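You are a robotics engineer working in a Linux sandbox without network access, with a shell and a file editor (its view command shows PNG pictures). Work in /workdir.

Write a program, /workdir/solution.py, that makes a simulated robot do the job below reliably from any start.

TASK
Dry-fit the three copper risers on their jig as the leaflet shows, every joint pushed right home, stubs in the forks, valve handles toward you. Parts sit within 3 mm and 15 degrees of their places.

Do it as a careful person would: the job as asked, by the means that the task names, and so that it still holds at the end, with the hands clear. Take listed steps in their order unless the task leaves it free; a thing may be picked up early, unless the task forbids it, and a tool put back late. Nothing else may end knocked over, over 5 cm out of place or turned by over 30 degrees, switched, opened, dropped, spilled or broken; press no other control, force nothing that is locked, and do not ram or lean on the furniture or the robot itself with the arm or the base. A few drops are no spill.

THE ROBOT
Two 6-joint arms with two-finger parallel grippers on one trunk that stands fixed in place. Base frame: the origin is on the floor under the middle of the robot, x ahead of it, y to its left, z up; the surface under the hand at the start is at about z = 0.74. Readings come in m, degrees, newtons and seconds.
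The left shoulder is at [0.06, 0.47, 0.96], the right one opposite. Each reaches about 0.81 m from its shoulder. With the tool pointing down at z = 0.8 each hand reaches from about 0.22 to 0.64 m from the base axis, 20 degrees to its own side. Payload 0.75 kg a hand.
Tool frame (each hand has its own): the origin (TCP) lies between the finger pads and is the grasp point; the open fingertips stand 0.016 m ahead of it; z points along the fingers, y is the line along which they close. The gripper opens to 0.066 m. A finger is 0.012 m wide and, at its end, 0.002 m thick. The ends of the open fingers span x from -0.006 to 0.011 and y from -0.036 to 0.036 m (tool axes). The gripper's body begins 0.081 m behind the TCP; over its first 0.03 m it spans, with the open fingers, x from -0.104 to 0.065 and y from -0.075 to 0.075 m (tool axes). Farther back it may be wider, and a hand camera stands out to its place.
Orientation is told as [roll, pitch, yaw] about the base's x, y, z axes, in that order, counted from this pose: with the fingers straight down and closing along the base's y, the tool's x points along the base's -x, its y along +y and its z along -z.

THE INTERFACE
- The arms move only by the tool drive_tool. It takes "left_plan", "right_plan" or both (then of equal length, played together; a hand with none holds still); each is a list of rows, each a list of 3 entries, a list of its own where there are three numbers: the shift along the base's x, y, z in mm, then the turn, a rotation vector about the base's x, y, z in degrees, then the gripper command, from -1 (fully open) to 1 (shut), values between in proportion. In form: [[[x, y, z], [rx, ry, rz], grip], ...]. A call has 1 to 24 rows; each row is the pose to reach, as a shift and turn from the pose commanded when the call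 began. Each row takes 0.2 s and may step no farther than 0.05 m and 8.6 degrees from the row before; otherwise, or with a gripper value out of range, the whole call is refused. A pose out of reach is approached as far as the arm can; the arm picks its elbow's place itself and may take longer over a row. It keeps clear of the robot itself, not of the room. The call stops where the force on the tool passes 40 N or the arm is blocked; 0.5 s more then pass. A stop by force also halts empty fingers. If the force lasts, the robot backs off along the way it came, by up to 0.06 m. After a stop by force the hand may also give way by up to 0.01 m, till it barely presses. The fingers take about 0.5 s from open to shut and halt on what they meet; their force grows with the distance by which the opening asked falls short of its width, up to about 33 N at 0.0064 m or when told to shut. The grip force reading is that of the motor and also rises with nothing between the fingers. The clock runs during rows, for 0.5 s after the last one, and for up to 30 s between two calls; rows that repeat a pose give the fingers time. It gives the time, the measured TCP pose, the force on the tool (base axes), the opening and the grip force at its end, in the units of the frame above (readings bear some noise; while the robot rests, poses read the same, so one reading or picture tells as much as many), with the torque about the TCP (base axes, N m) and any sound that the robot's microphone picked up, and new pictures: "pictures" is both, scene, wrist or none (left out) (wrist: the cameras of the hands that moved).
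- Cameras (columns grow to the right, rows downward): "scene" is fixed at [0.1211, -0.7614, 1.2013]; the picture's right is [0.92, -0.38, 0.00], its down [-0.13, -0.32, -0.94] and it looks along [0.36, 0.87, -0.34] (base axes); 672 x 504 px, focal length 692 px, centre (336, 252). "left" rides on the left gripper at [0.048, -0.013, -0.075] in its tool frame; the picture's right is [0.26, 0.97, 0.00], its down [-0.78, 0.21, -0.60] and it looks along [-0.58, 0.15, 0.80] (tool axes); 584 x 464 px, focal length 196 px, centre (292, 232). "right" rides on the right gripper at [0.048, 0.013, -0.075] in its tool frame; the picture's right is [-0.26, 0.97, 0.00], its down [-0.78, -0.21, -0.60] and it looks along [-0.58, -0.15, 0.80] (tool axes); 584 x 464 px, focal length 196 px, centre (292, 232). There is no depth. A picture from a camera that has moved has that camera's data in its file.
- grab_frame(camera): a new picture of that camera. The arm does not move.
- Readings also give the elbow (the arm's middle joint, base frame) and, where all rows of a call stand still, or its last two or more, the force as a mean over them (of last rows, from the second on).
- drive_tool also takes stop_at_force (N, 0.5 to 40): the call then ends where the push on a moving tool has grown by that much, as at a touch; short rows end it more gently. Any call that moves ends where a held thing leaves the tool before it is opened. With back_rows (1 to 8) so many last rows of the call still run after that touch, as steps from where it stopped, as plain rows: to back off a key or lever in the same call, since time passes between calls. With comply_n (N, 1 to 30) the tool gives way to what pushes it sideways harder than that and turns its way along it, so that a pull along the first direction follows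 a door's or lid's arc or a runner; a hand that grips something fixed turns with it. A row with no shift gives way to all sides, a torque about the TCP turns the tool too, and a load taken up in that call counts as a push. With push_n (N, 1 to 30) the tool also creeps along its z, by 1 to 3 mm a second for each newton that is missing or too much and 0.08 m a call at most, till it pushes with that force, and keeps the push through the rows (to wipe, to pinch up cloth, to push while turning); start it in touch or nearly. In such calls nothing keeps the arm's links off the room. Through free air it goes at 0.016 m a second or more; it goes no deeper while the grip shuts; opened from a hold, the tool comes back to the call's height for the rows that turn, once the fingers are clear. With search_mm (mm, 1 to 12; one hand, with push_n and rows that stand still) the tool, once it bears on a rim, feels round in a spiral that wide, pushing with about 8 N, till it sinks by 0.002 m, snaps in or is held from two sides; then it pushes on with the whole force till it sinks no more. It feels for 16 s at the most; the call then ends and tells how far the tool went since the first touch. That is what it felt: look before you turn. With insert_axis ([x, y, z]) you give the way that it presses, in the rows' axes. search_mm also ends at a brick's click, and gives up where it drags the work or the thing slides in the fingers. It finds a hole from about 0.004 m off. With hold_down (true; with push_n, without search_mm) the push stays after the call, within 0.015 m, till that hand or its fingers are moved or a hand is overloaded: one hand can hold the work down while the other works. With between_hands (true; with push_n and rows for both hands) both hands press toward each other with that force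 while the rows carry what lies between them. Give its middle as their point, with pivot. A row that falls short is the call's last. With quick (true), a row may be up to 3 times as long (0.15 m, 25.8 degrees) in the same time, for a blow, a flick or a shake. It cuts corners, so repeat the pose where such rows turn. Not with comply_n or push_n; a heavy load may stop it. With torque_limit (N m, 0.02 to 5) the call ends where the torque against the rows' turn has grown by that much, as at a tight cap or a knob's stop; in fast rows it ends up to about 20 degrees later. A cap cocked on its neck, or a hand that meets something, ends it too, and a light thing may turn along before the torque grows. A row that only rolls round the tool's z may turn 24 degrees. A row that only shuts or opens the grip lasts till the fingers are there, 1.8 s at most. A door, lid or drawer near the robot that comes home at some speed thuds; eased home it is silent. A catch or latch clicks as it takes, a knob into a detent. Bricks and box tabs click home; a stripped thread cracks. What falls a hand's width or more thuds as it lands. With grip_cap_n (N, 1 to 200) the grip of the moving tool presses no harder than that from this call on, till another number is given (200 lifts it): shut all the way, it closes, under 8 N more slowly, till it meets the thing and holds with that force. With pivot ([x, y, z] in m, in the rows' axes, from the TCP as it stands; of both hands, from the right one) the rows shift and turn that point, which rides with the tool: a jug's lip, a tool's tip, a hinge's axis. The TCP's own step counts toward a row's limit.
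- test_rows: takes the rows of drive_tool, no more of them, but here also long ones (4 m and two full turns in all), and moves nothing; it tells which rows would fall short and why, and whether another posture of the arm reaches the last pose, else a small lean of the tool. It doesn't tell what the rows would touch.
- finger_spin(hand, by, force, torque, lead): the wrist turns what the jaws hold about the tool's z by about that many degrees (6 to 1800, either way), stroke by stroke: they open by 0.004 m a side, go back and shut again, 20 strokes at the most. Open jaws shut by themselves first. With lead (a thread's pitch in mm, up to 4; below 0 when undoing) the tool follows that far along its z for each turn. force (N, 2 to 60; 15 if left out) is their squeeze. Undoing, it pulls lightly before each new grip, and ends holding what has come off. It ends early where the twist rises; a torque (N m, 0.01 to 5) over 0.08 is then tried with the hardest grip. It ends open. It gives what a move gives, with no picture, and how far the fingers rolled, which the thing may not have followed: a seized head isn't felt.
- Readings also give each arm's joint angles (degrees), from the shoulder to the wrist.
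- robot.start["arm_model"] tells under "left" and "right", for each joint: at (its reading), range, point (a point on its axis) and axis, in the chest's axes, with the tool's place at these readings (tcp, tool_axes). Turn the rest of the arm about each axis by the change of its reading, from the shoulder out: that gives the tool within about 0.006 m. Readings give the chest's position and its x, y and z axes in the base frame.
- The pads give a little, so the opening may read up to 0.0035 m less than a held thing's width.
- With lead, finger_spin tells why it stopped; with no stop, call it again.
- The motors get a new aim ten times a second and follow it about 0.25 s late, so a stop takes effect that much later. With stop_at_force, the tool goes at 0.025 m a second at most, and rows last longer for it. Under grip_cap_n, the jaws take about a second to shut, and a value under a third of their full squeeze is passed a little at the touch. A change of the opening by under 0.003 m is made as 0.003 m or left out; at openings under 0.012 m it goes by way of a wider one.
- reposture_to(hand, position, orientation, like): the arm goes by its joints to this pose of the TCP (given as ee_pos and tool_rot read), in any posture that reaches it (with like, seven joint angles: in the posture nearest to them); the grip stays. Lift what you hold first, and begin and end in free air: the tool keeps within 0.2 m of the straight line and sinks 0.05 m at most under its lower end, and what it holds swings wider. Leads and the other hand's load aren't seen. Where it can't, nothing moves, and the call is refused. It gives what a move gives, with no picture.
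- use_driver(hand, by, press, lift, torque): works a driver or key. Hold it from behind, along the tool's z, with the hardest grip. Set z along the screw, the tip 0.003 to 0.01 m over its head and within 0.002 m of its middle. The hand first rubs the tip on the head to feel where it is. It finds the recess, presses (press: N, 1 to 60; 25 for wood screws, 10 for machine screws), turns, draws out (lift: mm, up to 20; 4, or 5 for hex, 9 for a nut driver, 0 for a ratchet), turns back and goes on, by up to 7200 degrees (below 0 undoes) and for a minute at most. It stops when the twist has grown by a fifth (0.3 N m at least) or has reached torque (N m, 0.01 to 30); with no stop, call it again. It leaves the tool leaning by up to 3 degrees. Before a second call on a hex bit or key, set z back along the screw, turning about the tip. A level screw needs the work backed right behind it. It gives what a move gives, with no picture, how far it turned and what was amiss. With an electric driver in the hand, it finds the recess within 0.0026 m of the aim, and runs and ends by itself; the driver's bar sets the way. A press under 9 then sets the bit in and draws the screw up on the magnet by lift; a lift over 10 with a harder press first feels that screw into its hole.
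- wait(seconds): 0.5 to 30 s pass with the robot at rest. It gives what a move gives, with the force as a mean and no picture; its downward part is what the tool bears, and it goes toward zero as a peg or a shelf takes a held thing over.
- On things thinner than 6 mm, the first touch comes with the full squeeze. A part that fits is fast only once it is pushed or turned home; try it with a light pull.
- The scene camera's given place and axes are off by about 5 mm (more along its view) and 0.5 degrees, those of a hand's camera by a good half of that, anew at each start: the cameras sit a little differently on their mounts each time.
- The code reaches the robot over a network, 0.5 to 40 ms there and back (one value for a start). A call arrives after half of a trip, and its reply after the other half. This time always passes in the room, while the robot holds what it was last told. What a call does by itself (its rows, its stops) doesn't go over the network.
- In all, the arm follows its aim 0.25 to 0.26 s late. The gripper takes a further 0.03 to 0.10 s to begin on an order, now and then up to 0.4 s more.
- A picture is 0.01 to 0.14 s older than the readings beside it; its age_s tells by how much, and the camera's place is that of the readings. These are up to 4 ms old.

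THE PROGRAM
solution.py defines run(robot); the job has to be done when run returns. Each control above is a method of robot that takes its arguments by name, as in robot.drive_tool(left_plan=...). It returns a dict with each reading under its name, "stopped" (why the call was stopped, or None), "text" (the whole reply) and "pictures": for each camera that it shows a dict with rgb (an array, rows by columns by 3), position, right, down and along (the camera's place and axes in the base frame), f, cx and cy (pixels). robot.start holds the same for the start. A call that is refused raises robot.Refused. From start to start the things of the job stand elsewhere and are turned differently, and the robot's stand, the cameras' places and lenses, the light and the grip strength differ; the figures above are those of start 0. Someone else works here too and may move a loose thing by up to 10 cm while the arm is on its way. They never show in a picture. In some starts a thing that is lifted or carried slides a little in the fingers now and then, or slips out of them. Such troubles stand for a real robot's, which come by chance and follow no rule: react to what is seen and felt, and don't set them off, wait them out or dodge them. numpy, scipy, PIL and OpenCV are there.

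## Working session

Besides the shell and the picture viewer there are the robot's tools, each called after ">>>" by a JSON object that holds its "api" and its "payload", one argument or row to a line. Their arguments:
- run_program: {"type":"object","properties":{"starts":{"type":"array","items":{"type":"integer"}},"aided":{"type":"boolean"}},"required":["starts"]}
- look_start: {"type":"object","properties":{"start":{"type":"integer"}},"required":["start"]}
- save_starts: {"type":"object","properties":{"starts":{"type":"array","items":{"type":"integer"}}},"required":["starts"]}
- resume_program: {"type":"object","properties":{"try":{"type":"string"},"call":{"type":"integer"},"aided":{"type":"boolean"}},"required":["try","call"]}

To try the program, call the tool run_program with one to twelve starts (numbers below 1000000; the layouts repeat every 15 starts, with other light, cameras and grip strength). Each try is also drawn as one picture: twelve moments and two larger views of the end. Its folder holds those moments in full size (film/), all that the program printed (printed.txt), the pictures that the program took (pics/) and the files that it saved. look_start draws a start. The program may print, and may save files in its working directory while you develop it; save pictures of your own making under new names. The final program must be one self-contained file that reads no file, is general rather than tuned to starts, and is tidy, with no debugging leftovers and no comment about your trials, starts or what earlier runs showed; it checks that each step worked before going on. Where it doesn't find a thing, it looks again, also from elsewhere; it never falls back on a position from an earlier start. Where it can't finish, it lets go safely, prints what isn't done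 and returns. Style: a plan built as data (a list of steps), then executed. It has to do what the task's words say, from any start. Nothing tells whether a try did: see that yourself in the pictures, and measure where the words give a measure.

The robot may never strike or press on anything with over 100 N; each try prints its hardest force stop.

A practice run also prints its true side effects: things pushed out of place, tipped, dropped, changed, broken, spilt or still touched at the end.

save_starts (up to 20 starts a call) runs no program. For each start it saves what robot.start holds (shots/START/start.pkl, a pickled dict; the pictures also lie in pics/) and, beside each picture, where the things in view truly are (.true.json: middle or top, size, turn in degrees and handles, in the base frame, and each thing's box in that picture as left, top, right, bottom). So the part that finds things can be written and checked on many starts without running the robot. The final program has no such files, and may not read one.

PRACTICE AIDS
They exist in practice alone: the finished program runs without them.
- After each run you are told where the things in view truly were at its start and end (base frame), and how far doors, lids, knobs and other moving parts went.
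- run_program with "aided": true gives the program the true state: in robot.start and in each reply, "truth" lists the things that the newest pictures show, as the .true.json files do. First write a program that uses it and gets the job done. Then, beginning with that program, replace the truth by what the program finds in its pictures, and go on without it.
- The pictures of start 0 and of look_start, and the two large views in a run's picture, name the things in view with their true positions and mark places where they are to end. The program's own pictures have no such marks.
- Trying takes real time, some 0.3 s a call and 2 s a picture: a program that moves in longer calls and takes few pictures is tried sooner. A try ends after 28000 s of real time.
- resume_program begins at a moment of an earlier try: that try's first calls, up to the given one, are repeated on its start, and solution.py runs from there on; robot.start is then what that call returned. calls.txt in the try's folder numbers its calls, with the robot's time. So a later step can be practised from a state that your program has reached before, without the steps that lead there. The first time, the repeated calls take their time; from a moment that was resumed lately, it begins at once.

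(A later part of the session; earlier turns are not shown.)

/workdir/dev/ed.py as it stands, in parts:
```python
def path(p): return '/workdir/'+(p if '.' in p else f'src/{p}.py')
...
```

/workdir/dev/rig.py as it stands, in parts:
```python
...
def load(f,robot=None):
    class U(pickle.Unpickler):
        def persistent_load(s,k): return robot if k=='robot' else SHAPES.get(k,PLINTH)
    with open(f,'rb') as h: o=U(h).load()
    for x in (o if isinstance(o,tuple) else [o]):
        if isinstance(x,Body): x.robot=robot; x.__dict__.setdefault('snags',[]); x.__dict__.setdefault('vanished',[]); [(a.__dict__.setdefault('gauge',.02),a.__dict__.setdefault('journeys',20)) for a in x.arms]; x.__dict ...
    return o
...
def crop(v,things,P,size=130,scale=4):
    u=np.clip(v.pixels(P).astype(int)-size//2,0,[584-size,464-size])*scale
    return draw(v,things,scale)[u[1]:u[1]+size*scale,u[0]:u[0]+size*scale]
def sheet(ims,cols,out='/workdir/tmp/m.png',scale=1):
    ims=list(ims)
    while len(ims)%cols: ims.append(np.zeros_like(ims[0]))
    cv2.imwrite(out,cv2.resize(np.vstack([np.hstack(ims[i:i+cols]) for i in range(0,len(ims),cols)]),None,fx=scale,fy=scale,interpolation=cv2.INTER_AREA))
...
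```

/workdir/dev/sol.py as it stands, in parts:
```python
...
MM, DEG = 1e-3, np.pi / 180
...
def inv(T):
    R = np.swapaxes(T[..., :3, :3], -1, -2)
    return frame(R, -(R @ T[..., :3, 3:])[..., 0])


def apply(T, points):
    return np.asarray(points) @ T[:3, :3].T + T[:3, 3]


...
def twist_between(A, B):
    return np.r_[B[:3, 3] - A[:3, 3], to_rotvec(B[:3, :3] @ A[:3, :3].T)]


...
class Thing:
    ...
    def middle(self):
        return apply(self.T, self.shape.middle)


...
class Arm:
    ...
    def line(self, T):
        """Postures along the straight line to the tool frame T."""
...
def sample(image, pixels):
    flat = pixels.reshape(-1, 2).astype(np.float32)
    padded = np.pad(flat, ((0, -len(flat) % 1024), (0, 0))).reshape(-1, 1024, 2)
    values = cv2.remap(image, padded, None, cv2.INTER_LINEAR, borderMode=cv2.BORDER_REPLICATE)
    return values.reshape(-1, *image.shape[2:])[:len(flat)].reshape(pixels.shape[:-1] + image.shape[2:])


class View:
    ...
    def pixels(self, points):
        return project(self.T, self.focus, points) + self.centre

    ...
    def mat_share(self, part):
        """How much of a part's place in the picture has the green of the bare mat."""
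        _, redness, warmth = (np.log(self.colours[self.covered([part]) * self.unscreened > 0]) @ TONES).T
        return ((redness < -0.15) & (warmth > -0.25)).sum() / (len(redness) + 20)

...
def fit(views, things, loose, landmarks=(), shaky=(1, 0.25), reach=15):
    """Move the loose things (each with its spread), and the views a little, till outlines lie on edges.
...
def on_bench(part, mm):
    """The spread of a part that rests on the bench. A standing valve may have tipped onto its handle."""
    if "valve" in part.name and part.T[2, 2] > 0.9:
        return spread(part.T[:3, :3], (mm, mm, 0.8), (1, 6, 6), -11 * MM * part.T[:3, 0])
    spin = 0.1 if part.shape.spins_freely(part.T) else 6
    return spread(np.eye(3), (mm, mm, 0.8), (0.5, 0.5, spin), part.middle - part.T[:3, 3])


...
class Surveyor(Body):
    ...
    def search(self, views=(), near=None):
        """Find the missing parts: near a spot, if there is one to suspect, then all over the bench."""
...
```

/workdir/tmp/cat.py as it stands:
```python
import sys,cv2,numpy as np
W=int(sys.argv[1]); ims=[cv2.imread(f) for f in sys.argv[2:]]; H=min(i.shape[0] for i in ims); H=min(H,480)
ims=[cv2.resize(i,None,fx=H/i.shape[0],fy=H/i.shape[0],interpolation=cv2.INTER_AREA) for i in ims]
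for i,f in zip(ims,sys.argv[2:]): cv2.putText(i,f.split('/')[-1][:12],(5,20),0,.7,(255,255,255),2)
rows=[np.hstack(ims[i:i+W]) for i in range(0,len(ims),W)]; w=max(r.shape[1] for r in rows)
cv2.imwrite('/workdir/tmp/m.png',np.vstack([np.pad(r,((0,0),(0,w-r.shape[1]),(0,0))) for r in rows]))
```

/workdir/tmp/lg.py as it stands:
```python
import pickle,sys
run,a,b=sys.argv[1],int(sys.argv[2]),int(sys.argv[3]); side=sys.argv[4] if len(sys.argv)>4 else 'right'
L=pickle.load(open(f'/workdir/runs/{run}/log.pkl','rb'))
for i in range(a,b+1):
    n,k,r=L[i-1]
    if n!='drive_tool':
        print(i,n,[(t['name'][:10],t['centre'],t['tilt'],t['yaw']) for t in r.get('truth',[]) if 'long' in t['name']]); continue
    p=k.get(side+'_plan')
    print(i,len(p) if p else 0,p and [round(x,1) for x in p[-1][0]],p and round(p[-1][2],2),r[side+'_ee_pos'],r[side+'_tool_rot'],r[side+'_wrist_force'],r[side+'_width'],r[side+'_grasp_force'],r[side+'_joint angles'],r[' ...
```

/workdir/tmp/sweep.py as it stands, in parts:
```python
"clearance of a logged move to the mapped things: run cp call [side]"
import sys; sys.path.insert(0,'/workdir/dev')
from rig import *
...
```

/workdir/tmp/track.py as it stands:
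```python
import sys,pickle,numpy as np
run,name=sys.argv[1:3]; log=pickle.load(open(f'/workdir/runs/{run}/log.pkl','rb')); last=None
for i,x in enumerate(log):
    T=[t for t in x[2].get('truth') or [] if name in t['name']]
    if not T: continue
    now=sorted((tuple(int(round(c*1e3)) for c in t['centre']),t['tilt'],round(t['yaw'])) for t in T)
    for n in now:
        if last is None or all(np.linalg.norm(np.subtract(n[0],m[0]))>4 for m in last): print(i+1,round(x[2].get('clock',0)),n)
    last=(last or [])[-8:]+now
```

```bash
cd /workdir && sed -n '133,150p' runs/048_start65/exp.txt | cut -c1-200; python3 tmp/lg.py 048_start65 364 375 right | cut -c1-260; python3 tmp/cat.py 2 runs/048_start65/036*_s.jpg runs/048_start65/0448_s.jpg; ls runs/048_start65/ | grep "^036\|^037\|^044"
```

```text
[362 1128s] take long tube@[-120, -192] R c9.9 hold[0, 0, 26] d12 az75/t31/r-20 > az81/t30/r-0 STAGE[-160, 20, -10]
[369 1151s]   sight True 0.62 [-0.  1. -1.] [ 0.  0. -0.] [ 531.2 -136.3  754.3] long(526,-142,754 t90 y14)
[373 1157s]    !! ['stopped in row 7 (right hand): the force on the tool passed its limit at 51 N (the readings are from after the stop); the commanded pose is now the measured one']
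[373 1157s] RECOVER stopped in row 7 (right hand): the force on the tool passed its limit at 51 N (the readings are from after the stop); the commanded pose is now the measured one ['work', 'mount', '
[374 1161s]    !! ['heard: thud', 'stopped in row 8 (right hand): the held thing left the tool; the commanded pose is now the measured one']
[374 1161s] RECOVER stopped in row 8 (right hand): the held thing left the tool; the commanded pose is now the measured one ['work', 'recover', 'stow', 'set_down', 'bring', 'go', 'move', 'play']
[430 1324s] search done, missing ['long tube'] ['cap[450, -36, 748]', 'long[683, -160, 750]', 'arre[381, -57, 779]', 'shor[465, 332, 762]', 'cap[519, 312, 748]', 'red [484, -94, 765]', 'arre[714, 251,
[430 1324s] == recovered, missing ['long tube'] clock 969 cpu 118 mem 448
[430 1328s] take long tube@[-55, -191] R c10.5 hold[0, 0, 12] d12 az90/t29/r0 > az81/t30/r-0 STAGE[-160, 20, -10]
[434 1344s]   sight True 0.57 [-0.8  0.6 -0.1] [0. 0. 1.] [ 594.9 -134.6  755. ] long(590,-140,754 t90 y0)
[437 1352s]   width 0.0146
[443 1366s]   set down
[443 1367s] take long tube@[-159, 21] L c7.2 hold[0, 0, 61] d12 az-99/t30/r-180 > az-10/t31/r168
[448 1379s]   sight False 0.32 [ 0.6 -0.9  0.2] [-0.  0. -0.] [490.9  74.6 748.6] long(490,68,748 t90 y170)
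[448 1379s] RECOVER a long tube is not where it was ['work', 'mount', 'fetch', 'take']
[501 1529s] search done, missing ['long tube'] ['cap[450, -36, 748]', 'long[683, -160, 750]', 'arre[381, -57, 779]', 'shor[465, 332, 762]', 'cap[519, 312, 748]', 'red [484, -94, 765]', 'arre[714, 251,
[501 1529s] == recovered, missing ['long tube'] clock 1165 cpu 149 mem 448
[501 1533s] take long tube@[-156, 19] L c9.0 hold[0, 0, 61] d12 az-99/t40/r0 > az-7/t41/r-9
364 0 None None [0.6024, -0.0729, 0.851] [-93.2, -0.7, 148.6] [0.4, 1.1, -0.9] 0.0294 0.1 [27.4, 59.8, 0.0, 77.3, 142.1, 57.3, 115.4] 
365 2 [0.0, 0.0, 0.0] 0.18 [0.6021, -0.0732, 0.8515] [-93.4, -0.7, 148.6] [3.4, 0.7, -1.7] 0.0266 0.0 [27.4, 59.8, 0.0, 77.3, 142.2, 57.4, 115.4] 
366 24 [-45.3, -17.7, 56.7] 0.18 [0.5565, -0.0871, 0.9035] [66.6, 22.5, -25.3] [5.3, 2.9, -3.1] 0.0266 0.0 [24.6, 41.3, 0.0, 83.1, 93.1, 45.1, -3.4] 
367 24 [-33.8, -97.2, -115.5] 0.18 [0.5205, -0.1877, 0.7969] [-10.1, -29.3, 97.9] [4.1, 1.3, -2.1] 0.0266 0.1 [22.6, 39.9, 0.0, 87.9, 40.1, 40.8, -101.0] 
368 1 [-0.1, 0.3, -0.6] 0.18 [0.5194, -0.1879, 0.7967] [-9.9, -29.2, 98.1] [0.4, -0.3, -1.0] 0.0266 0.0 [22.6, 39.9, 0.0, 87.9, 39.9, 41.1, -101.0] 
369 grab_frame [('long cut t', [0.677, -0.165, 0.748], 90, -11.0), ('long cut t', [0.59, -0.14, 0.754], 90, 0.0), ('long cut t', [0.526, -0.142, 0.754], 90, 14.0)]
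370 11 [6.5, 21.1, -34.2] 0.18 [0.5279, -0.1677, 0.7619] [-10.4, -29.7, 98.2] [1.5, 0.8, -2.4] 0.0266 0.1 [24.2, 46.4, 0.0, 83.3, 42.1, 38.5, -102.1] 
371 5 [-2.3, 0.3, -0.2] 0.18 [0.5255, -0.1676, 0.7615] [-9.8, -29.8, 98.3] [0.7, 1.1, -1.5] 0.0266 0.1 [24.3, 46.3, 0.0, 83.4, 42.1, 39.1, -102.2] 
372 2 [0.0, 0.0, 0.0] 1.0 [0.5256, -0.1677, 0.7619] [-9.9, -29.6, 98.3] [4.0, 1.8, 0.0] 0.0163 32.6 [24.3, 46.3, 0.0, 83.4, 41.9, 39.0, -102.0] 
373 11 [0.4, -0.8, 44.9] 1.0 [0.5252, -0.1675, 0.7622] [-8.9, -28.4, 96.3] [1.0, 1.0, -0.8] 0.0162 33.3 [24.8, 46.1, 0.0, 82.9, 39.0, 39.0, -97.5] stopped in row 7 (right hand): the force on the tool passed its limit at 51 N (the readings are from after the st
374 24 [-173.0, 22.1, 33.4] 1.0 [0.4007, -0.1729, 0.8578] [2.6, -9.1, 65.8] [-0.1, 1.6, -0.1] 0.0 26.1 [38.2, 23.2, 0.0, 98.5, 8.3, 51.8, -32.6] stopped in row 8 (right hand): the held thing left the tool; the commanded pose is now the measured one
375 19 [-31.4, -302.0, 262.5] 1.0 [0.3728, -0.4719, 1.1202] [-0.2, -17.4, 0.5] [1.4, 0.8, -1.6] 0.0 25.7 [-0.4, -19.3, 0.0, 100.1, 0.1, 81.8, -0.9] 
0362_g.jpg
0369_s.jpg
0448_s.jpg
```

View /workdir/tmp/m.png

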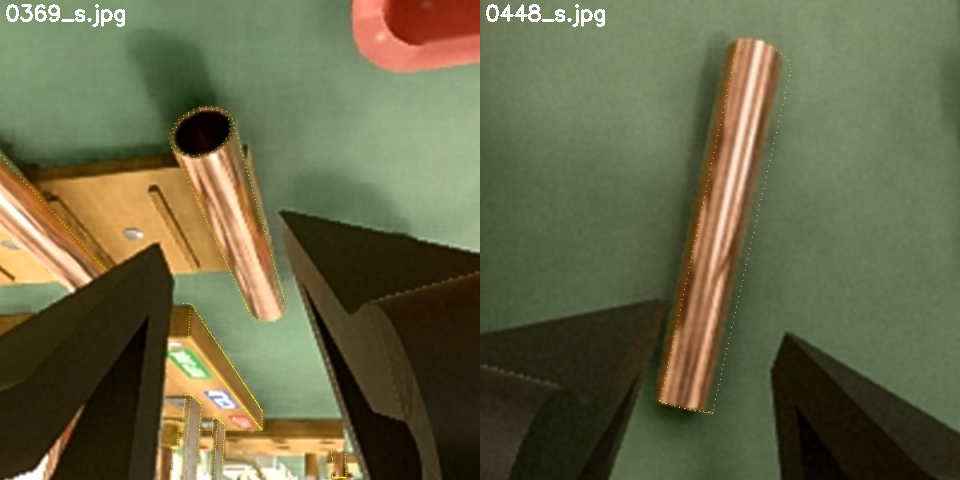

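```bash
cd /workdir && python3 tmp/lg.py 048_start65 434 438 right | cut -c1-230; ls runs/048_start65/pics | head -0; ls runs/048_start65/pics | wc -l; ls runs/048_start65/fits | grep "^036\|^043"
```

```text
434 grab_frame [('long cut t', [0.677, -0.165, 0.748], 90, -11.0), ('long cut t', [0.59, -0.14, 0.754], 90, 0.0), ('long cut t', [0.359, -0.007, 0.008], 90, -48.0)]
435 10 [0.4, 20.2, -35.2] 0.18 [0.5916, -0.181, 0.7624] [1.1, -29.8, 91.5] [5.1, 1.9, -1.7] 0.027 0.0 [19.5, 61.8, 0.0, 50.3, 32.4, 63.1, -86.1] 
436 2 [0.0, 0.0, 0.0] 1.0 [0.5913, -0.181, 0.7624] [1.4, -29.8, 91.1] [1.2, 1.1, 0.2] 0.0146 32.7 [19.5, 61.8, 0.0, 50.3, 32.4, 63.2, -85.8] 
437 11 [-0.8, -0.4, 44.8] 1.0 [0.5919, -0.1812, 0.8074] [1.2, -29.6, 91.3] [3.8, 1.7, -0.4] 0.0146 32.8 [19.5, 57.5, 0.0, 50.0, 31.1, 67.2, -83.2] 
438 16 [-111.7, 210.7, -5.8] 1.0 [0.4801, 0.0259, 0.8009] [1.2, -28.6, 80.9] [-7.3, -7.3, 0.7] 0.0146 32.3 [44.4, 58.4, 0.0, 49.1, 22.5, 51.8, -47.6] 
784
0362_fault.pkl
0369_sights.pkl
0434_sights.pkl
```

```bash
cd /workdir && cat > tmp/rib.py <<'E'
import sys; sys.path.insert(0,'/workdir/dev')
from rig import *
ims=[]
for run,f in (('048_start65','0369'),('048_start65','0434')):
    V,things,loose,a,k,seen=load(f'/workdir/runs/{run}/fits/{f}_sights.pkl'); v=V[0]; v.rgb=cv2.imdecode(v.rgb,1)
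    jig=next(t for t in things if t.name=='jig').T
    x,y=np.meshgrid(np.arange(-135,25,.125),np.arange(-150,-230,-.125))
    im=sample(v.rgb,v.pixels(apply(jig,np.stack([x,y,0*x-12],-1).reshape(-1,3)*MM)).reshape(*x.shape,2))[...,::-1].copy()
    for X_ in range(-130,21,10): cv2.line(im,(int((X_+135)*8),0),(int((X_+135)*8),14),(255,255,255),1); cv2.putText(im,str(X_),(int((X_+135)*8)-15,28),0,.4,(255,255,255))
    for Y_ in range(-220,-150,10): cv2.line(im,(0,int((-150-Y_)*8)),(14,int((-150-Y_)*8)),(255,255,255),1); cv2.putText(im,str(Y_),(16,int((-150-Y_)*8)),0,.4,(255,255,255))
    print(apply(inv(jig),v.eye)/MM); ims.append(im)
sheet(ims,1,scale=.8)
E
OMP_NUM_THREADS=1 python3 tmp/rib.py; python3 - <<'E'
import re,glob,collections
D=collections.defaultdict(list)
for f in glob.glob('/workdir/runs/04[4-8]_*/exp.txt'):
    cur=None
    for l in open(f):
        m=re.search(r'\] take ([a-z ]+)@.*hold\[([^\]]*)\]',l)
        if m: cur=(m[1] if 'valve' not in m[1] else 'valve '+m[2]); cur='tube' if 'tube' in cur else cur
        m=re.search(r'  width ([\d.]+)',l)
        if m: D[cur].append(round(float(m[1])*1e3,1))
for k,v in D.items(): print(k,sorted(collections.Counter(v).items()))
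E
```

```text
[-146.68 -320.02   80.17]
[ -71.89 -331.21   85.21]
tube [(0.0, 1), (13.7, 1), (14.0, 1), (14.1, 1), (14.2, 6), (14.3, 5), (14.4, 34), (14.5, 38), (14.6, 57), (14.7, 20), (14.8, 19), (15.1, 1)]
cap [(16.3, 8), (16.5, 7), (16.6, 24), (16.7, 6), (16.8, 4)]
tee [(14.6, 1), (14.8, 1), (15.0, 2), (15.1, 2), (15.4, 2), (15.5, 3), (15.7, 1), (16.3, 8), (16.4, 9), (16.5, 9), (16.6, 13), (16.7, 2), (16.8, 2)]
elbow [(16.3, 3), (16.5, 11), (16.6, 12), (16.7, 1), (16.8, 2)]
valve 0, 0, 20 [(23.3, 1), (23.4, 1), (23.5, 1), (23.7, 1), (23.8, 1), (24.1, 4), (24.2, 1), (24.4, 3), (24.5, 2), (24.6, 1), (24.7, 1), (24.8, 2), (25.0, 3), (25.1, 8), (25.2, 4), (25.4, 2), (25.5, 1)]
arrester [(24.1, 2), (24.2, 1), (24.3, 1), (24.5, 2), (24.6, 2), (24.7, 1), (24.8, 3), (25.0, 1), (25.1, 4), (25.2, 3), (25.3, 1), (25.4, 4), (25.5, 1), (25.6, 10), (25.7, 4), (25.8, 3)]
valve 0, 0, 43 [(21.2, 2), (21.3, 1), (24.1, 2), (24.2, 1)]
```

View /workdir/tmp/m.png

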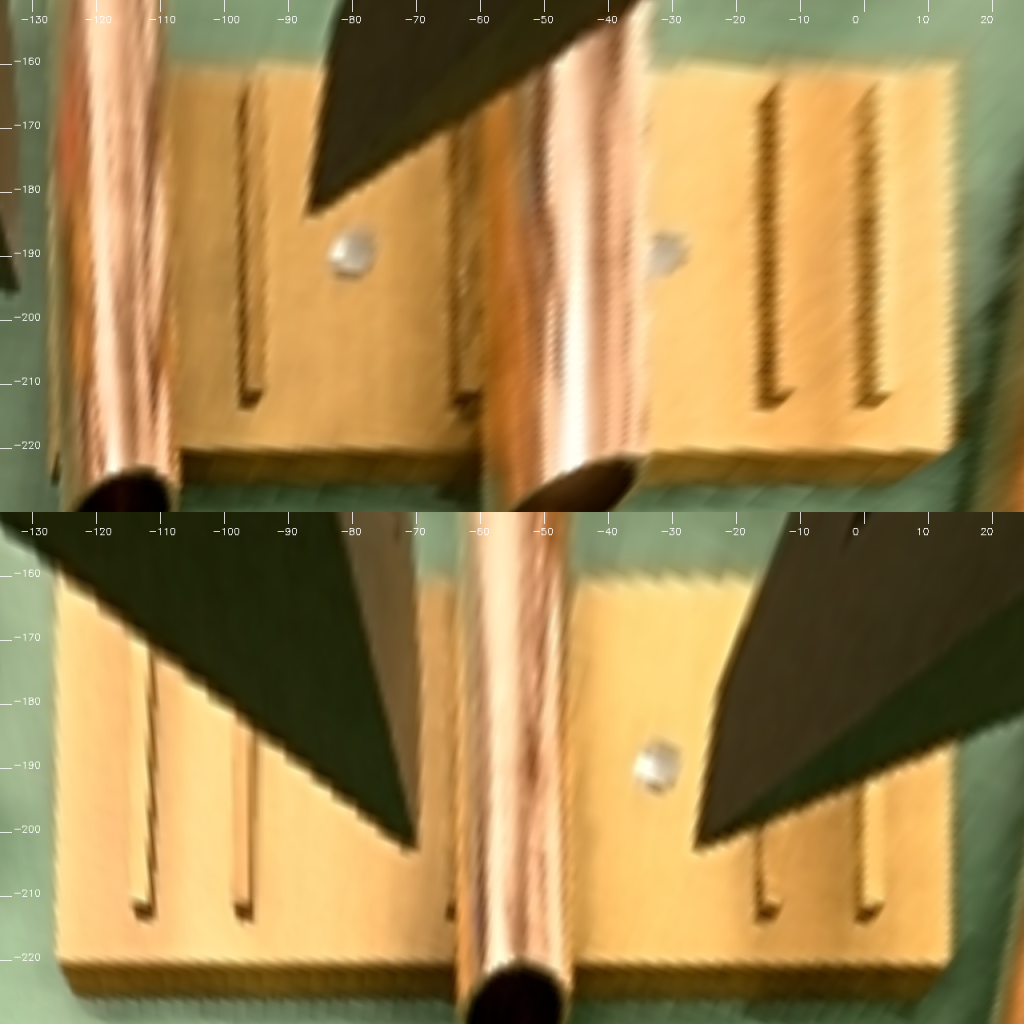

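```bash
cd /workdir && grep -n "RECOVER\|!!\|take \|^\[[0-9]* [0-9]*s\] ==" runs/048_start69/exp.txt | awk -F'[][ ]' '$2>=400' | cut -c1-190 | head -60; python3 tmp/track.py 048_start69 "end cap" | tail -30 | tr '\n' ';'
```

```text
138:[402 1148s] == mount return elbow -> [] clock 849 cpu 71 mem 479
139:[402 1151s] take long tube@[-153, -189] R c7.0 hold[0, 0, 61] d12 az-96/t30/r-180 > az10/t31/r-168
163:[449 1277s] == mount cold long tube -> [] clock 947 cpu 82 mem 479
164:[449 1280s] take long tube@[-32, -197] R c9.1 hold[0, 0, 12] d12 az40/t13/r131 > az79/t10/r-180 STAGE[-270, 130, -10]
168:[464 1329s] take long tube@[-270, 130] L c7.5 hold[0, 0, 61] d12 az-101/t40/r-180 > az-8/t41/r171
170:[469 1341s] RECOVER a long tube is not where it was ['work', 'mount', 'fetch', 'take']
172:[479 1369s] == recovered, missing [] clock 1037 cpu 90 mem 479
173:[479 1370s] take long tube@[-275, 130] L c9.1 hold[0, 0, 61] d12 az-100/t40/r-0 > az-8/t41/r-9
192:[516 1465s] == mount hot long tube -> [] clock 1111 cpu 96 mem 479
193:[516 1466s] take long tube@[44, -222] R c9.5 hold[0, 0, 54] d12 az22/t18/r122 > az48/t16/r-130
196:[527 1487s]    !! ['heard: thud', 'stopped in row 18 (right hand): the held thing left the tool; the commanded pose is now the measured one']
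197:[527 1487s] RECOVER stopped in row 18 (right hand): the held thing left the tool; the commanded pose is now the measured one ['work', 'mount', 'bring', 'go', 'move', 'play']
199:[540 1513s] == recovered, missing [] clock 1178 cpu 100 mem 479
200:[540 1514s] take long tube@[93, -170] R c8.3 hold[0, 0, 54] d12 az18/t41/r-0 > az-1/t40/r-0
238:[611 1692s]    !! ['heard: thud']
239:[612 1694s] == mount return long tube -> ['review'] clock 1310 cpu 109 mem 479
242:[627 1730s] == review return long tube -> ['refit'] clock 1354 cpu 111 mem 479
243:[635 1746s] == refit return long tube -> ['review', 'mount', 'review'] clock 1371 cpu 113 mem 479
245:[645 1773s] == review return elbow -> [] clock 1401 cpu 116 mem 479
246:[645 1773s] RECOVER no long tube is to be found ['work', 'mount', 'fetch', 'next_move']
248:[669 1839s] == recovered, missing [] clock 1467 cpu 124 mem 479
249:[669 1840s] take long tube@[-136, -113] R c7.0 hold[0, 0, 54] d12 az-16/t21/r0 > az15/t21/r17
251:[676 1854s]    !! ['stopped in row 7 (right hand): the held thing left the tool; the commanded pose is now the measured one']
252:[676 1854s] RECOVER stopped in row 7 (right hand): the held thing left the tool; the commanded pose is now the measured one ['work', 'mount', 'fetch', 'take', 'slide', 'move', 'play']
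254:[686 1882s] == recovered, missing [] clock 1510 cpu 128 mem 479
255:[686 1883s] take long tube@[-136, -117] R c7.2 hold[0, 0, 54] d12 az-14/t31/r-180 > az-11/t31/r168
273:[722 1954s] == mount return long tube -> [] clock 1573 cpu 132 mem 479
275:[730 1978s] == review return long tube -> [] clock 1599 cpu 133 mem 479
276:[730 1978s] take cap@[-215, -53] R c4.7 hold[0, 0, 11] d12 az19/t50/r-1 > az6/t41/r-171
293:[764 2068s] == mount cold cap -> [] clock 1661 cpu 138 mem 479
294:[764 2069s] take cap@[-279, 233] L c5.0 hold[0, 0, 11] d12 az49/t50/r-0 > az-14/t42/r162
302:[785 2131s]    !! ['stopped in row 5 (left hand): the held thing left the tool; the commanded pose is now the measured one']
303:[788 2137s] == mount hot cap -> ['review'] clock 1715 cpu 141 mem 479
306:[802 2181s] == review hot cap -> ['review', 'mount', 'review'] clock 1758 cpu 143 mem 479
308:[808 2203s] == review hot long tube -> [] clock 1781 cpu 145 mem 479
309:[808 2204s] take cap@[-235, 214] L c5.5 hold[0, 0, 11] d12 az-11/t50/r-0 > az-21/t44/r153
336:[852 2349s] == mount hot cap -> [] clock 1871 cpu 150 mem 479
338:[860 2368s] == review hot cap -> [] clock 1893 cpu 151 mem 479
339:[860 2368s] RECOVER no cap is to be found ['work', 'mount', 'fetch', 'next_move']
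341:[934 2587s] == recovered, missing ['cap'] clock 2102 cpu 179 mem 479
342:[934 2587s] RECOVER no cap is to be found ['work', 'mount', 'fetch', 'next_move']
344:[1002 2766s] == recovered, missing ['cap'] clock 2278 cpu 201 mem 479
345:[1002 2766s] RECOVER no cap is to be found ['work', 'mount', 'fetch', 'next_move']
347:[1075 2954s] == recovered, missing [] clock 2485 cpu 223 mem 479
348:[1075 2956s] RECOVER a cap lies where no hand can take it ['work', 'mount', 'fetch', 'next_move']
350:[1132 3122s] == recovered, missing [] clock 2654 cpu 247 mem 479
351:[1132 3124s] RECOVER a cap lies where no hand can take it ['work', 'mount', 'fetch', 'next_move']
353:[1191 3301s] == recovered, missing ['cap'] clock 2829 cpu 270 mem 479
354:[1191 3301s] RECOVER no cap is to be found ['work', 'mount', 'fetch', 'next_move']
356:[1259 3489s] == recovered, missing ['cap'] clock 3009 cpu 291 mem 479
357:[1259 3489s] RECOVER no cap is to be found ['work', 'mount', 'fetch', 'next_move']
359:[1308 3620s] == recovered, missing [] clock 3140 cpu 304 mem 479
360:[1308 3624s] take short tube@[-211, -111] R c3.9 hold[0, 0, 25] d2 az-31/t31/r179 > az39/t30/r180 STAGE[-270, 130, 5]
364:[1322 3662s] take red valve@[-175, -210] R c7.8 hold[0, 0, 20] d2 az69/t10/r178 > az103/t10/r179 STAGE[-270, 60, 6]
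366:[1327 3677s] RECOVER a red valve is not where it was ['work', 'mount', 'fetch', 'carry', 'take']
368:[1388 3882s] == recovered, missing ['red valve'] clock 3374 cpu 350 mem 479
369:[1388 3882s] RECOVER None None
370:[1388 3882s] == recovered, missing ['red valve'] clock 3374 cpu 350 mem 479
1 5 ((368, 183, 747), 0, -126);1 5 ((411, 164, 747), 0, 102);1 5 ((431, -104, 747), 0, -177);738 1616 ((431, -103, 794), 0, -177);739 1622 ((516, -51, 846), 90, -93);745 1635 ((526, -52, 844), 92, -94);749 1639 ((537, -51, 845), 92, -93);752 1642 ((543, -52, 846), 91, -91);753 1645 ((548, -51, 845), 90, -88);754 1649 ((548, -47, 844), 92, -96);774 1687 ((368, 182, 792), 0, -126);775 1692 ((454, 53, 836), 72, 113);776 1695 ((517, 31, 843), 90, 91);781 1705 ((528, 30, 842), 91, 94);785 1709 ((586, 25, 767), 90, 96);815 1801 ((412, 163, 794), 1, 102);816 1806 ((473, 66, 843), 89, -87);817 1808 ((517, 32, 847), 91, -90);821 1817 ((523, 30, 839), 93, -92);825 1822 ((536, 30, 841), 94, -94);828 1825 ((525, 29, 842), 94, -93);832 1830 ((534, 30, 841), 94, -92);835 1834 ((539, 32, 845), 91, -90);836 1837 ((543, 28, 846), 90, -86);
```

```bash
cd /workdir && sed -n '193,242p;249,252p;294,303p' runs/048_start69/exp.txt | cut -c1-175; grep -H "left the tool\|slipped" runs/04[2-8]_*/exp.txt | grep -v "RECOVER stopped" | cut -c1-130
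```

```text
[516 1466s] take long tube@[44, -222] R c9.5 hold[0, 0, 54] d12 az22/t18/r122 > az48/t16/r-130
[521 1477s]   sight True 0.80 [-0.1  0.2  0.1] [-0.  0. -0.] [ 688.5 -277.9  748.8] long(690,-271,748 t90 y-11)
[526 1484s]   width 0.0145
[527 1487s]    !! ['heard: thud', 'stopped in row 18 (right hand): the held thing left the tool; the commanded pose is now the measured one']
[527 1487s] RECOVER stopped in row 18 (right hand): the held thing left the tool; the commanded pose is now the measured one ['work', 'mount', 'bring', 'go', 'move', 'play']
[540 1513s] search done, missing [] ['cap[413, 161, 747]', 'cap[430, -108, 747]', 'cap[369, 180, 747]', 'blue[440, 29, 764]', 'shor[434, -165, 760]', 'arre[447, -45, 778]', 's
[540 1513s] == recovered, missing [] clock 1178 cpu 100 mem 479
[540 1514s] take long tube@[93, -170] R c8.3 hold[0, 0, 54] d12 az18/t41/r-0 > az-1/t40/r-0
[543 1519s]   sight True 0.74 [ 0.3 -0.2 -0.5] [-0.  0. -0.] [ 737.3 -227.1  748.6] long(738,-220,748 t90 y109)
[550 1529s]   width 0.0145
[553 1539s]   watch d174 axis70 own67
[555 1541s]   meas [24.1 -0.1 21.4] tilt 5 0.63 0.46 bias [-0.   0.5  0.3] slip [ 0.6  0.3 -0. ] [-0. -0.  0.] elbo[1.7 -2.0 -0.4|-0 -1 -0] medi(645,-130,797 t0 y59) elbo(635,
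[557 1546s]      hover [15.8  0.4]
[561 1555s]      hover [17.   1.1]
[563 1557s]   meas [-0.6 -1.3 15.8] tilt 2 0.60 0.71 bias [-0.1  0.4  0.2] slip [ 1.  -0.8  1.6] [ 1. -0.  0.] elbo[1.0 -1.6 -0.5|-1 0 -1] medi(645,-130,797 t0 y59) elbo(635,-
[564 1559s]      hover [15.1  0.4]
[565 1562s]      push to 7.9 0.5N -> 9.7 aside 0.6 [-2.0, 0.8, 1.9]
[567 1563s]   meas [-1.8  0.7 10.8] tilt 1 0.45 0.71 bias [0.  0.3 0.3] slip [ 0.7 -0.5  1.5] [ 0. -0. -0.] elbo[2.3 -0.9 0.9|-0 -0 3] medi(646,-130,798 t2 y59) elbo(638,-130,
[568 1567s]      hover [15.7  0.9]
[570 1569s]   meas [-0.4 -0.2 15.9] tilt 3 0.61 0.71 bias [0.4 0.7 0.5] slip [ 0.4 -0.2  1.4] [ 0. -1. -0.] elbo[1.1 -1.8 -0.3|-0 -0 1] medi(645,-130,797 t0 y59) elbo(635,-130
[571 1571s]      hover [16.4  0.5]
[572 1574s]      push to 8.1 0.5N -> 10.2 aside 0.3 [-3.1, -0.2, 2.2]
[574 1576s]   meas [-0.8 -1.5  9.8] tilt 3 0.47 0.76 bias [0.1 0.5 0.3] slip [ 0.4 -0.8  1.8] [ 1. -1. -0.] elbo[1.8 -0.7 0.8|0 -3 1] medi(646,-130,798 t3 y59) elbo(638,-130,8
[575 1583s]      push to 5.1 2.5N -> 5.6 aside 0.8 [-0.1, 2.9, -2.9]
[576 1588s]      push to 2.1 2.5N -> 4.1 aside 0.3 [-4.3, 0.1, -0.1]
[577 1594s]      push to 0.6 2.5N -> 2.7 aside 2.5 [-9.4, -3.2, 4.8]
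[578 1599s]      push to -0.7 2.5N -> 2.2 aside 2.3 [-7.8, -2.3, -0.5]
[579 1606s]      push to -1.2 2.5N -> 1.3 aside 1.3 [-11.0, -4.8, 5.1]
[580 1613s]      push to -2.2 2.5N -> 1.3 aside 4.9 [-17.8, -10.6, 4.9]
[581 1619s]      push to -1.7 2.5N -> 1.3 aside 3.3 [-5.4, -1.7, -1.7]
[582 1624s]      push to -2.2 2.5N -> 0.2 aside 2.4 [-2.2, 1.8, -0.3]
[583 1629s]      push to -3.3 2.5N -> -1.4 aside 4.5 [-9.5, -4.9, 4.9]
[586 1639s]      lay [-2.  -0.2  0.2]
[588 1640s]   meas None 0.30 0.75 bias [0.2 0.5 0.5] slip [ 0.3 -0.3  0.8] [ 1. -1. -0.] elbo[-0.7 -0.9 0.8|1 0 0] medi(648,-130,801 t7 y53) elbo(644,-130,841 t100 y89) long(5
[590 1651s]   watch d176 axis79 own73
[592 1652s]   meas None 0.25 0.77 bias [-0.   0.4  0.3] slip [ 0.2 -0.3  0.5] [ 1. -2. -0.] elbo[-2.0 -1.1 0.2|0 0 -1] medi(648,-130,801 t7 y53) elbo(644,-130,841 t100 y89) lo
[594 1654s]   meas None 0.03 0.78 bias [-0.   0.5  0.3] slip [ 0.2 -0.2  0.5] [ 1. -2. -1.] elbo[-0.9 0.7 -0.4|0 1 1] medi(648,-130,801 t7 y53) elbo(644,-130,841 t100 y89) lon
[596 1666s]   watch d189 axis74 own65
[598 1667s]   meas None 0.34 0.75 bias [-0.2  0.5  0.3] slip [ 0.5 -0.6  1.2] [ 1. -1. -1.] elbo[1.4 1.6 -0.5|-1 -2 -2] medi(648,-130,802 t7 y53) elbo(644,-130,842 t100 y89) l
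[600 1670s]   meas None 0.29 0.74 bias [-0.2  0.5  0.4] slip [ 0.7 -0.8  1.3] [ 1. -1. -1.] elbo[2.8 0.4 -0.4|-0 2 3] medi(648,-130,802 t7 y53) elbo(644,-130,842 t100 y89) lon
[602 1679s]   watch d185 axis70 own66
[604 1681s]   meas None 0.29 0.74 bias [0.1 0.6 0.4] slip [ 1.  -0.6  0.8] [ 1. -1. -1.] elbo[-0.4 -0.0 -0.4|0 4 2] medi(648,-130,802 t7 y53) elbo(644,-130,843 t100 y90) long(
[606 1683s]   meas None 0.26 0.75 bias [0.1 0.7 0.3] slip [ 1.  -0.6  0.9] [ 1. -1. -1.] elbo[-1.3 0.1 -0.4|0 2 3] medi(648,-130,802 t7 y53) elbo(644,-130,843 t100 y90) long(5
[607 1688s]   watch d186 axis70 own67
[609 1689s]   meas None 0.26 0.73 bias [0.1 0.5 0.3] slip [ 0.6 -0.6  0.8] [ 1. -1. -1.] elbo[-2.8 -0.2 -0.4|-0 -1 -1] medi(648,-130,802 t7 y53) elbo(644,-130,843 t100 y90) lo
[611 1692s]    !! ['heard: thud']
[612 1694s] == mount return long tube -> ['review'] clock 1310 cpu 109 mem 479
[619 1710s]   fault amiss 0.63 0.12 elbo[0.2 0.2 0.5|3 -1 -1] long[0.0 0.0 0.0|0 0 0] rel 0.1 medi(645,-130,797 t0 y52) elbo(635,-130,835 t90 y90)
[627 1730s]   fault amiss 0.67 0.14 elbo[0.4 -0.4 -0.1|-5 -1 1] long[0.0 0.0 0.0|0 0 0] rel 0.3 medi(645,-130,797 t0 y52) elbo(635,-130,835 t90 y90)
[627 1730s] == review return long tube -> ['refit'] clock 1354 cpu 111 mem 479
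[669 1840s] take long tube@[-136, -113] R c7.0 hold[0, 0, 54] d12 az-16/t21/r0 > az15/t21/r17
[672 1847s]   sight True 0.76 [ 0.5 -0.3 -0.3] [-0. -0. -0.] [ 509.3 -168.3  747.5] long(510,-164,748 t90 y-105)
[676 1854s]    !! ['stopped in row 7 (right hand): the held thing left the tool; the commanded pose is now the measured one']
[676 1854s] RECOVER stopped in row 7 (right hand): the held thing left the tool; the commanded pose is now the measured one ['work', 'mount', 'fetch', 'take', 'slide', 'move',
[764 2069s] take cap@[-279, 233] L c5.0 hold[0, 0, 11] d12 az49/t50/r-0 > az-14/t42/r162
[770 2085s]   sight True 0.72 [1.2 1.1 0.6] [-0.  0. -0.] [370.6 181.  747.5] cap(368,183,747 t0 y-126)
[774 2094s]   width 0.0165
[778 2117s]   watch d120 axis95 own86
[780 2119s]   meas [-0.3 -0.2 27.3] tilt 1 0.63 0.54 bias [-0.3 -0.7  1.3] slip [ 0.9  0.3 -2.1] [ 0. -0. -0.] long[0.7 -0.2 -0.1|-0 -1 -1] medi(645,30,801 t1 y11) cap(517,31,
[782 2126s]      hover [17.3  0.7]
[784 2128s]   meas [-0.7  0.4 17.5] tilt 0 0.65 0.57 bias [-0.3 -0.5  1.5] slip [ 1.   0.1 -2.3] [ 1. -1. -0.] long[0.8 -0.1 -0.2|-0 -0 -1] medi(645,30,801 t1 y11) cap(527,31,
[784 2128s]      hover [17.5  0.8]
[785 2131s]    !! ['stopped in row 5 (left hand): the held thing left the tool; the commanded pose is now the measured one']
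[788 2137s] == mount hot cap -> ['review'] clock 1715 cpu 141 mem 479
runs/044_start39/exp.txt:[104 262s]    !! ['stopped in row 1 (right hand): the held thing left the tool; the commanded pose is now
runs/045_start50/exp.txt:[481 1225s]    !! ['stopped in row 6 (right hand): the held thing left the tool; the commanded pose is no
runs/045_start54/exp.txt:[494 1239s]    !! ['stopped in row 7 (right hand): the held thing left the tool; the commanded pose is no
runs/048_start64/exp.txt:[558 1670s]    !! ['stopped in row 7 (left hand): the held thing left the tool; the commanded pose is now
runs/048_start65/exp.txt:[374 1161s]    !! ['heard: thud', 'stopped in row 8 (right hand): the held thing left the tool; the comma
runs/048_start65/exp.txt:[780 2359s] RECOVER a part has slipped from the fingers ['work', 'mount', 'fetch', 'take', 'slide', 'move
runs/048_start69/exp.txt:[527 1487s]    !! ['heard: thud', 'stopped in row 18 (right hand): the held thing left the tool; the comm
runs/048_start69/exp.txt:[676 1854s]    !! ['stopped in row 7 (right hand): the held thing left the tool; the commanded pose is no
runs/048_start69/exp.txt:[785 2131s]    !! ['stopped in row 5 (left hand): the held thing left the tool; the commanded pose is now
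```

```bash
cd /workdir && grep -h "^\[78[04] " runs/048_start69/exp.txt | cut -c1-330; python3 tmp/lg.py 048_start69 770 788 left | grep -v grab | cut -c1-150; python3 tmp/cat.py 1 runs/048_start69/0780_m.jpg runs/048_start69/0784_m.jpg
```

```text
[780 2119s]   meas [-0.3 -0.2 27.3] tilt 1 0.63 0.54 bias [-0.3 -0.7  1.3] slip [ 0.9  0.3 -2.1] [ 0. -0. -0.] long[0.7 -0.2 -0.1|-0 -1 -1] medi(645,30,801 t1 y11) cap(517,31,844 t90 y91) tee(638,30,845 t179 y90) long(586,30,845 t91 y-90)
[784 2128s]   meas [-0.7  0.4 17.5] tilt 0 0.65 0.57 bias [-0.3 -0.5  1.5] slip [ 1.   0.1 -2.3] [ 1. -1. -0.] long[0.8 -0.1 -0.2|-0 -0 -1] medi(645,30,801 t1 y11) cap(527,31,843 t91 y94) tee(638,30,845 t179 y90) long(586,30,845 t91 y-90)
[784 2128s]      hover [17.5  0.8]
771 11 [21.0, 24.2, -24.9] 0.14 [0.3701, 0.1734, 0.763] [-7.4, -51.7, 57.6] [1.0, -2.8, -1.5] 0.0277 0.0 [63.7, 48.9, 0.0, 90.1, -49.6, 74.2, 146.5] 
772 5 [-1.3, 1.4, 0.1] 0.14 [0.3688, 0.1747, 0.7635] [-6.6, -51.9, 57.1] [-1.3, 0.7, 0.1] 0.0277 0.1 [63.7, 48.9, 0.0, 90.1, -49.2, 74.6, 146.1] 
773 2 [0.0, 0.0, 0.0] 1.0 [0.3689, 0.1746, 0.7634] [-6.3, -51.9, 56.8] [0.1, -1.4, -0.3] 0.0165 33.0 [63.7, 48.9, 0.0, 90.1, -49.2, 74.5, 145.9] 
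774 10 [0.3, -0.6, 44.9] 1.0 [0.3687, 0.1738, 0.808] [-6.9, -51.6, 57.5] [-0.2, -1.4, -0.9] 0.0165 33.2 [63.7, 42.7, 0.0, 91.5, -48.1, 77.6, 142.6] 
775 24 [82.0, -126.4, 40.2] 1.0 [0.4481, 0.0483, 0.8466] [35.5, 15.0, -109.7] [-4.7, 5.9, 1.4] 0.0165 33.2 [57.9, 39.8, 0.0, 79.9, -45.2, 47.7, -29.0]
776 13 [58.6, -17.9, 12.9] 1.0 [0.5088, 0.0306, 0.8499] [16.7, 39.5, -166.4] [-1.5, 2.2, -1.3] 0.0165 33.0 [52.4, 44.3, 0.0, 72.5, -45.7, 37.9, -89.4]
777 0 None None [0.5089, 0.03, 0.8511] [16.9, 39.5, -166.3] [0.0, -0.3, -0.4] 0.0165 32.4 [52.4, 44.3, 0.0, 72.4, -45.7, 37.9, -89.4] 
778 0 None None [0.5089, 0.03, 0.8513] [16.9, 39.5, -166.3] [-0.7, 0.4, -0.6] 0.0165 32.9 [52.4, 44.3, 0.0, 72.4, -45.7, 37.9, -89.4] 
781 10 [10.7, -0.2, -0.5] 1.0 [0.5189, 0.0296, 0.8496] [17.8, 40.3, -166.3] [0.3, 0.3, -1.0] 0.0165 33.0 [51.6, 45.3, 0.0, 71.3, -46.5, 36.5, -89.6] 
782 6 [-0.1, 1.2, -0.3] 1.0 [0.5188, 0.0306, 0.8507] [17.2, 40.3, -166.8] [-3.3, 3.7, -0.7] 0.0165 32.6 [51.6, 45.1, 0.0, 71.3, -46.2, 36.9, -90.3] 
785 7 [11.8, 2.7, 1.1] 1.0 [0.5228, 0.027, 0.8529] [20.0, 39.4, -165.9] [-3.0, 1.8, 0.6] 0.0 26.1 [50.9, 45.0, 0.0, 71.2, -44.6, 34.4, -91.3] stopped 
786 3 [0.6, -0.8, 4.0] 1.0 [0.5226, 0.0265, 0.8536] [19.9, 39.7, -166.0] [1.0, -1.4, 0.0] 0.0 25.4 [51.0, 45.0, 0.0, 71.2, -45.0, 34.5, -91.1] 
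787 2 [0.0, 0.0, 0.0] 0.61 [0.5216, 0.024, 0.8546] [20.5, 39.7, -165.9] [0.2, -2.2, -0.7] 0.0129 0.1 [51.1, 44.9, 0.0, 71.2, -45.0, 34.2, -90.9] 
788 11 [-28.3, 6.4, 30.8] 0.61 [0.4978, 0.0326, 0.8857] [21.2, 39.9, -165.4] [3.2, -4.7, -2.1] 0.0129 0.0 [52.6, 37.8, 0.0, 78.2, -46.2, 34.8, -88.5] 
```

```bash
cd /workdir && cat > tmp/refit.py <<'E'
import sys; sys.path.insert(0,'/workdir/dev')
from rig import *
ims=[]
for a in sys.argv[1:]:
    run,f=a.split(':')
    for rep in range(4):
        V,things,loose,a_,k,seen=load(f'/workdir/runs/{run}/fits/{f}_sights.pkl')
        for v in V: v.rgb=cv2.imdecode(v.rgb,1)
        p=next(iter(loose)); m0=p.middle.copy(); T0=p.T
        if rep==3: loose={p:on_bench(p,5)}; k['reach']=25
        r=fit(V,things,loose,*a_,**k); print(a,rep,round(r[p],2),((p.middle-m0)/MM).round(1),(twist_between(T0,p.T)[3:]/DEG).round(),round(V[0].mat_share(p),2),(p.middle/MM).round(1))
        if rep in(0,3): ims.append(crop(V[0],things,p.middle,220,2))
    print([t['centre'] for t in seen if 'long' in t['name']])
sheet(ims,4)
E
OMP_NUM_THREADS=1 python3 tmp/refit.py 048_start65:0448 048_start69:0469; sed -n '164,170p' runs/048_start69/exp.txt | cut -c1-200; grep -h "^\[5\(67\|74\|88\) " runs/048_start69/exp.txt | cut -c1-330
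```

```text
048_start65:0448 0 0.32 [ 0.8 -0.9  0.2] [-0.  0. -0.] 0.03 [490.9  74.6 748.6]
048_start65:0448 1 0.32 [ 0.8 -0.9  0.2] [-0.  0. -0.] 0.03 [490.9  74.6 748.6]
048_start65:0448 2 0.32 [ 0.8 -0.9  0.2] [-0.  0. -0.] 0.03 [490.9  74.6 748.6]
048_start65:0448 3 0.32 [ 0.8 -0.9  0.3] [-0.  0. -0.] 0.03 [490.9  74.6 748.7]
[[0.677, -0.165, 0.748], [0.49, 0.068, 0.748], [0.359, -0.007, 0.008]]
048_start69:0469 0 0.34 [-3.  -0.2 -0.2] [ 0. -0.  0.] 0.13 [374.2  76.2 745.9]
048_start69:0469 1 0.35 [-2.9 -0.3  0.1] [-0.  0.  1.] 0.13 [374.2  76.1 746.3]
048_start69:0469 2 0.35 [-3.  -0.2 -0.2] [ 0. -0.  0.] 0.13 [374.2  76.2 746. ]
048_start69:0469 3 0.35 [-3.  -0.4  0.1] [-0.  0.  1.] 0.14 [374.2  76.1 746.3]
[[0.69, -0.271, 0.748], [0.371, 0.081, 0.748], [0.586, -0.05, 0.845]]
[449 1280s] take long tube@[-32, -197] R c9.1 hold[0, 0, 12] d12 az40/t13/r131 > az79/t10/r-180 STAGE[-270, 130, -10]
[455 1303s]   sight True 0.47 [-1.6  0.4  0.3] [ 0. -0. -1.] [ 611.3 -252.7  753.7] long(613,-246,754 t90 y178)
[458 1310s]   width 0.0145
[464 1328s]   set down
[464 1329s] take long tube@[-270, 130] L c7.5 hold[0, 0, 61] d12 az-101/t40/r-180 > az-8/t41/r171
[469 1341s]   sight False 0.35 [-2.5 -0.4  0.3] [-0.  0.  1.] [374.2  76.1 746.3] long(371,81,748 t90 y170)
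[469 1341s] RECOVER a long tube is not where it was ['work', 'mount', 'fetch', 'take']
[567 1563s]   meas [-1.8  0.7 10.8] tilt 1 0.45 0.71 bias [0.  0.3 0.3] slip [ 0.7 -0.5  1.5] [ 0. -0. -0.] elbo[2.3 -0.9 0.9|-0 -0 3] medi(646,-130,798 t2 y59) elbo(638,-130,836 t93 y88) long(573,-128,846 t87 y88)
[574 1576s]   meas [-0.8 -1.5  9.8] tilt 3 0.47 0.76 bias [0.1 0.5 0.3] slip [ 0.4 -0.8  1.8] [ 1. -1. -0.] elbo[1.8 -0.7 0.8|0 -3 1] medi(646,-130,798 t3 y59) elbo(638,-130,836 t91 y89) long(573,-127,847 t87 y85)
[588 1640s]   meas None 0.30 0.75 bias [0.2 0.5 0.5] slip [ 0.3 -0.3  0.8] [ 1. -1. -0.] elbo[-0.7 -0.9 0.8|1 0 0] medi(648,-130,801 t7 y53) elbo(644,-130,841 t100 y89) long(579,-130,844 t92 y91)
```

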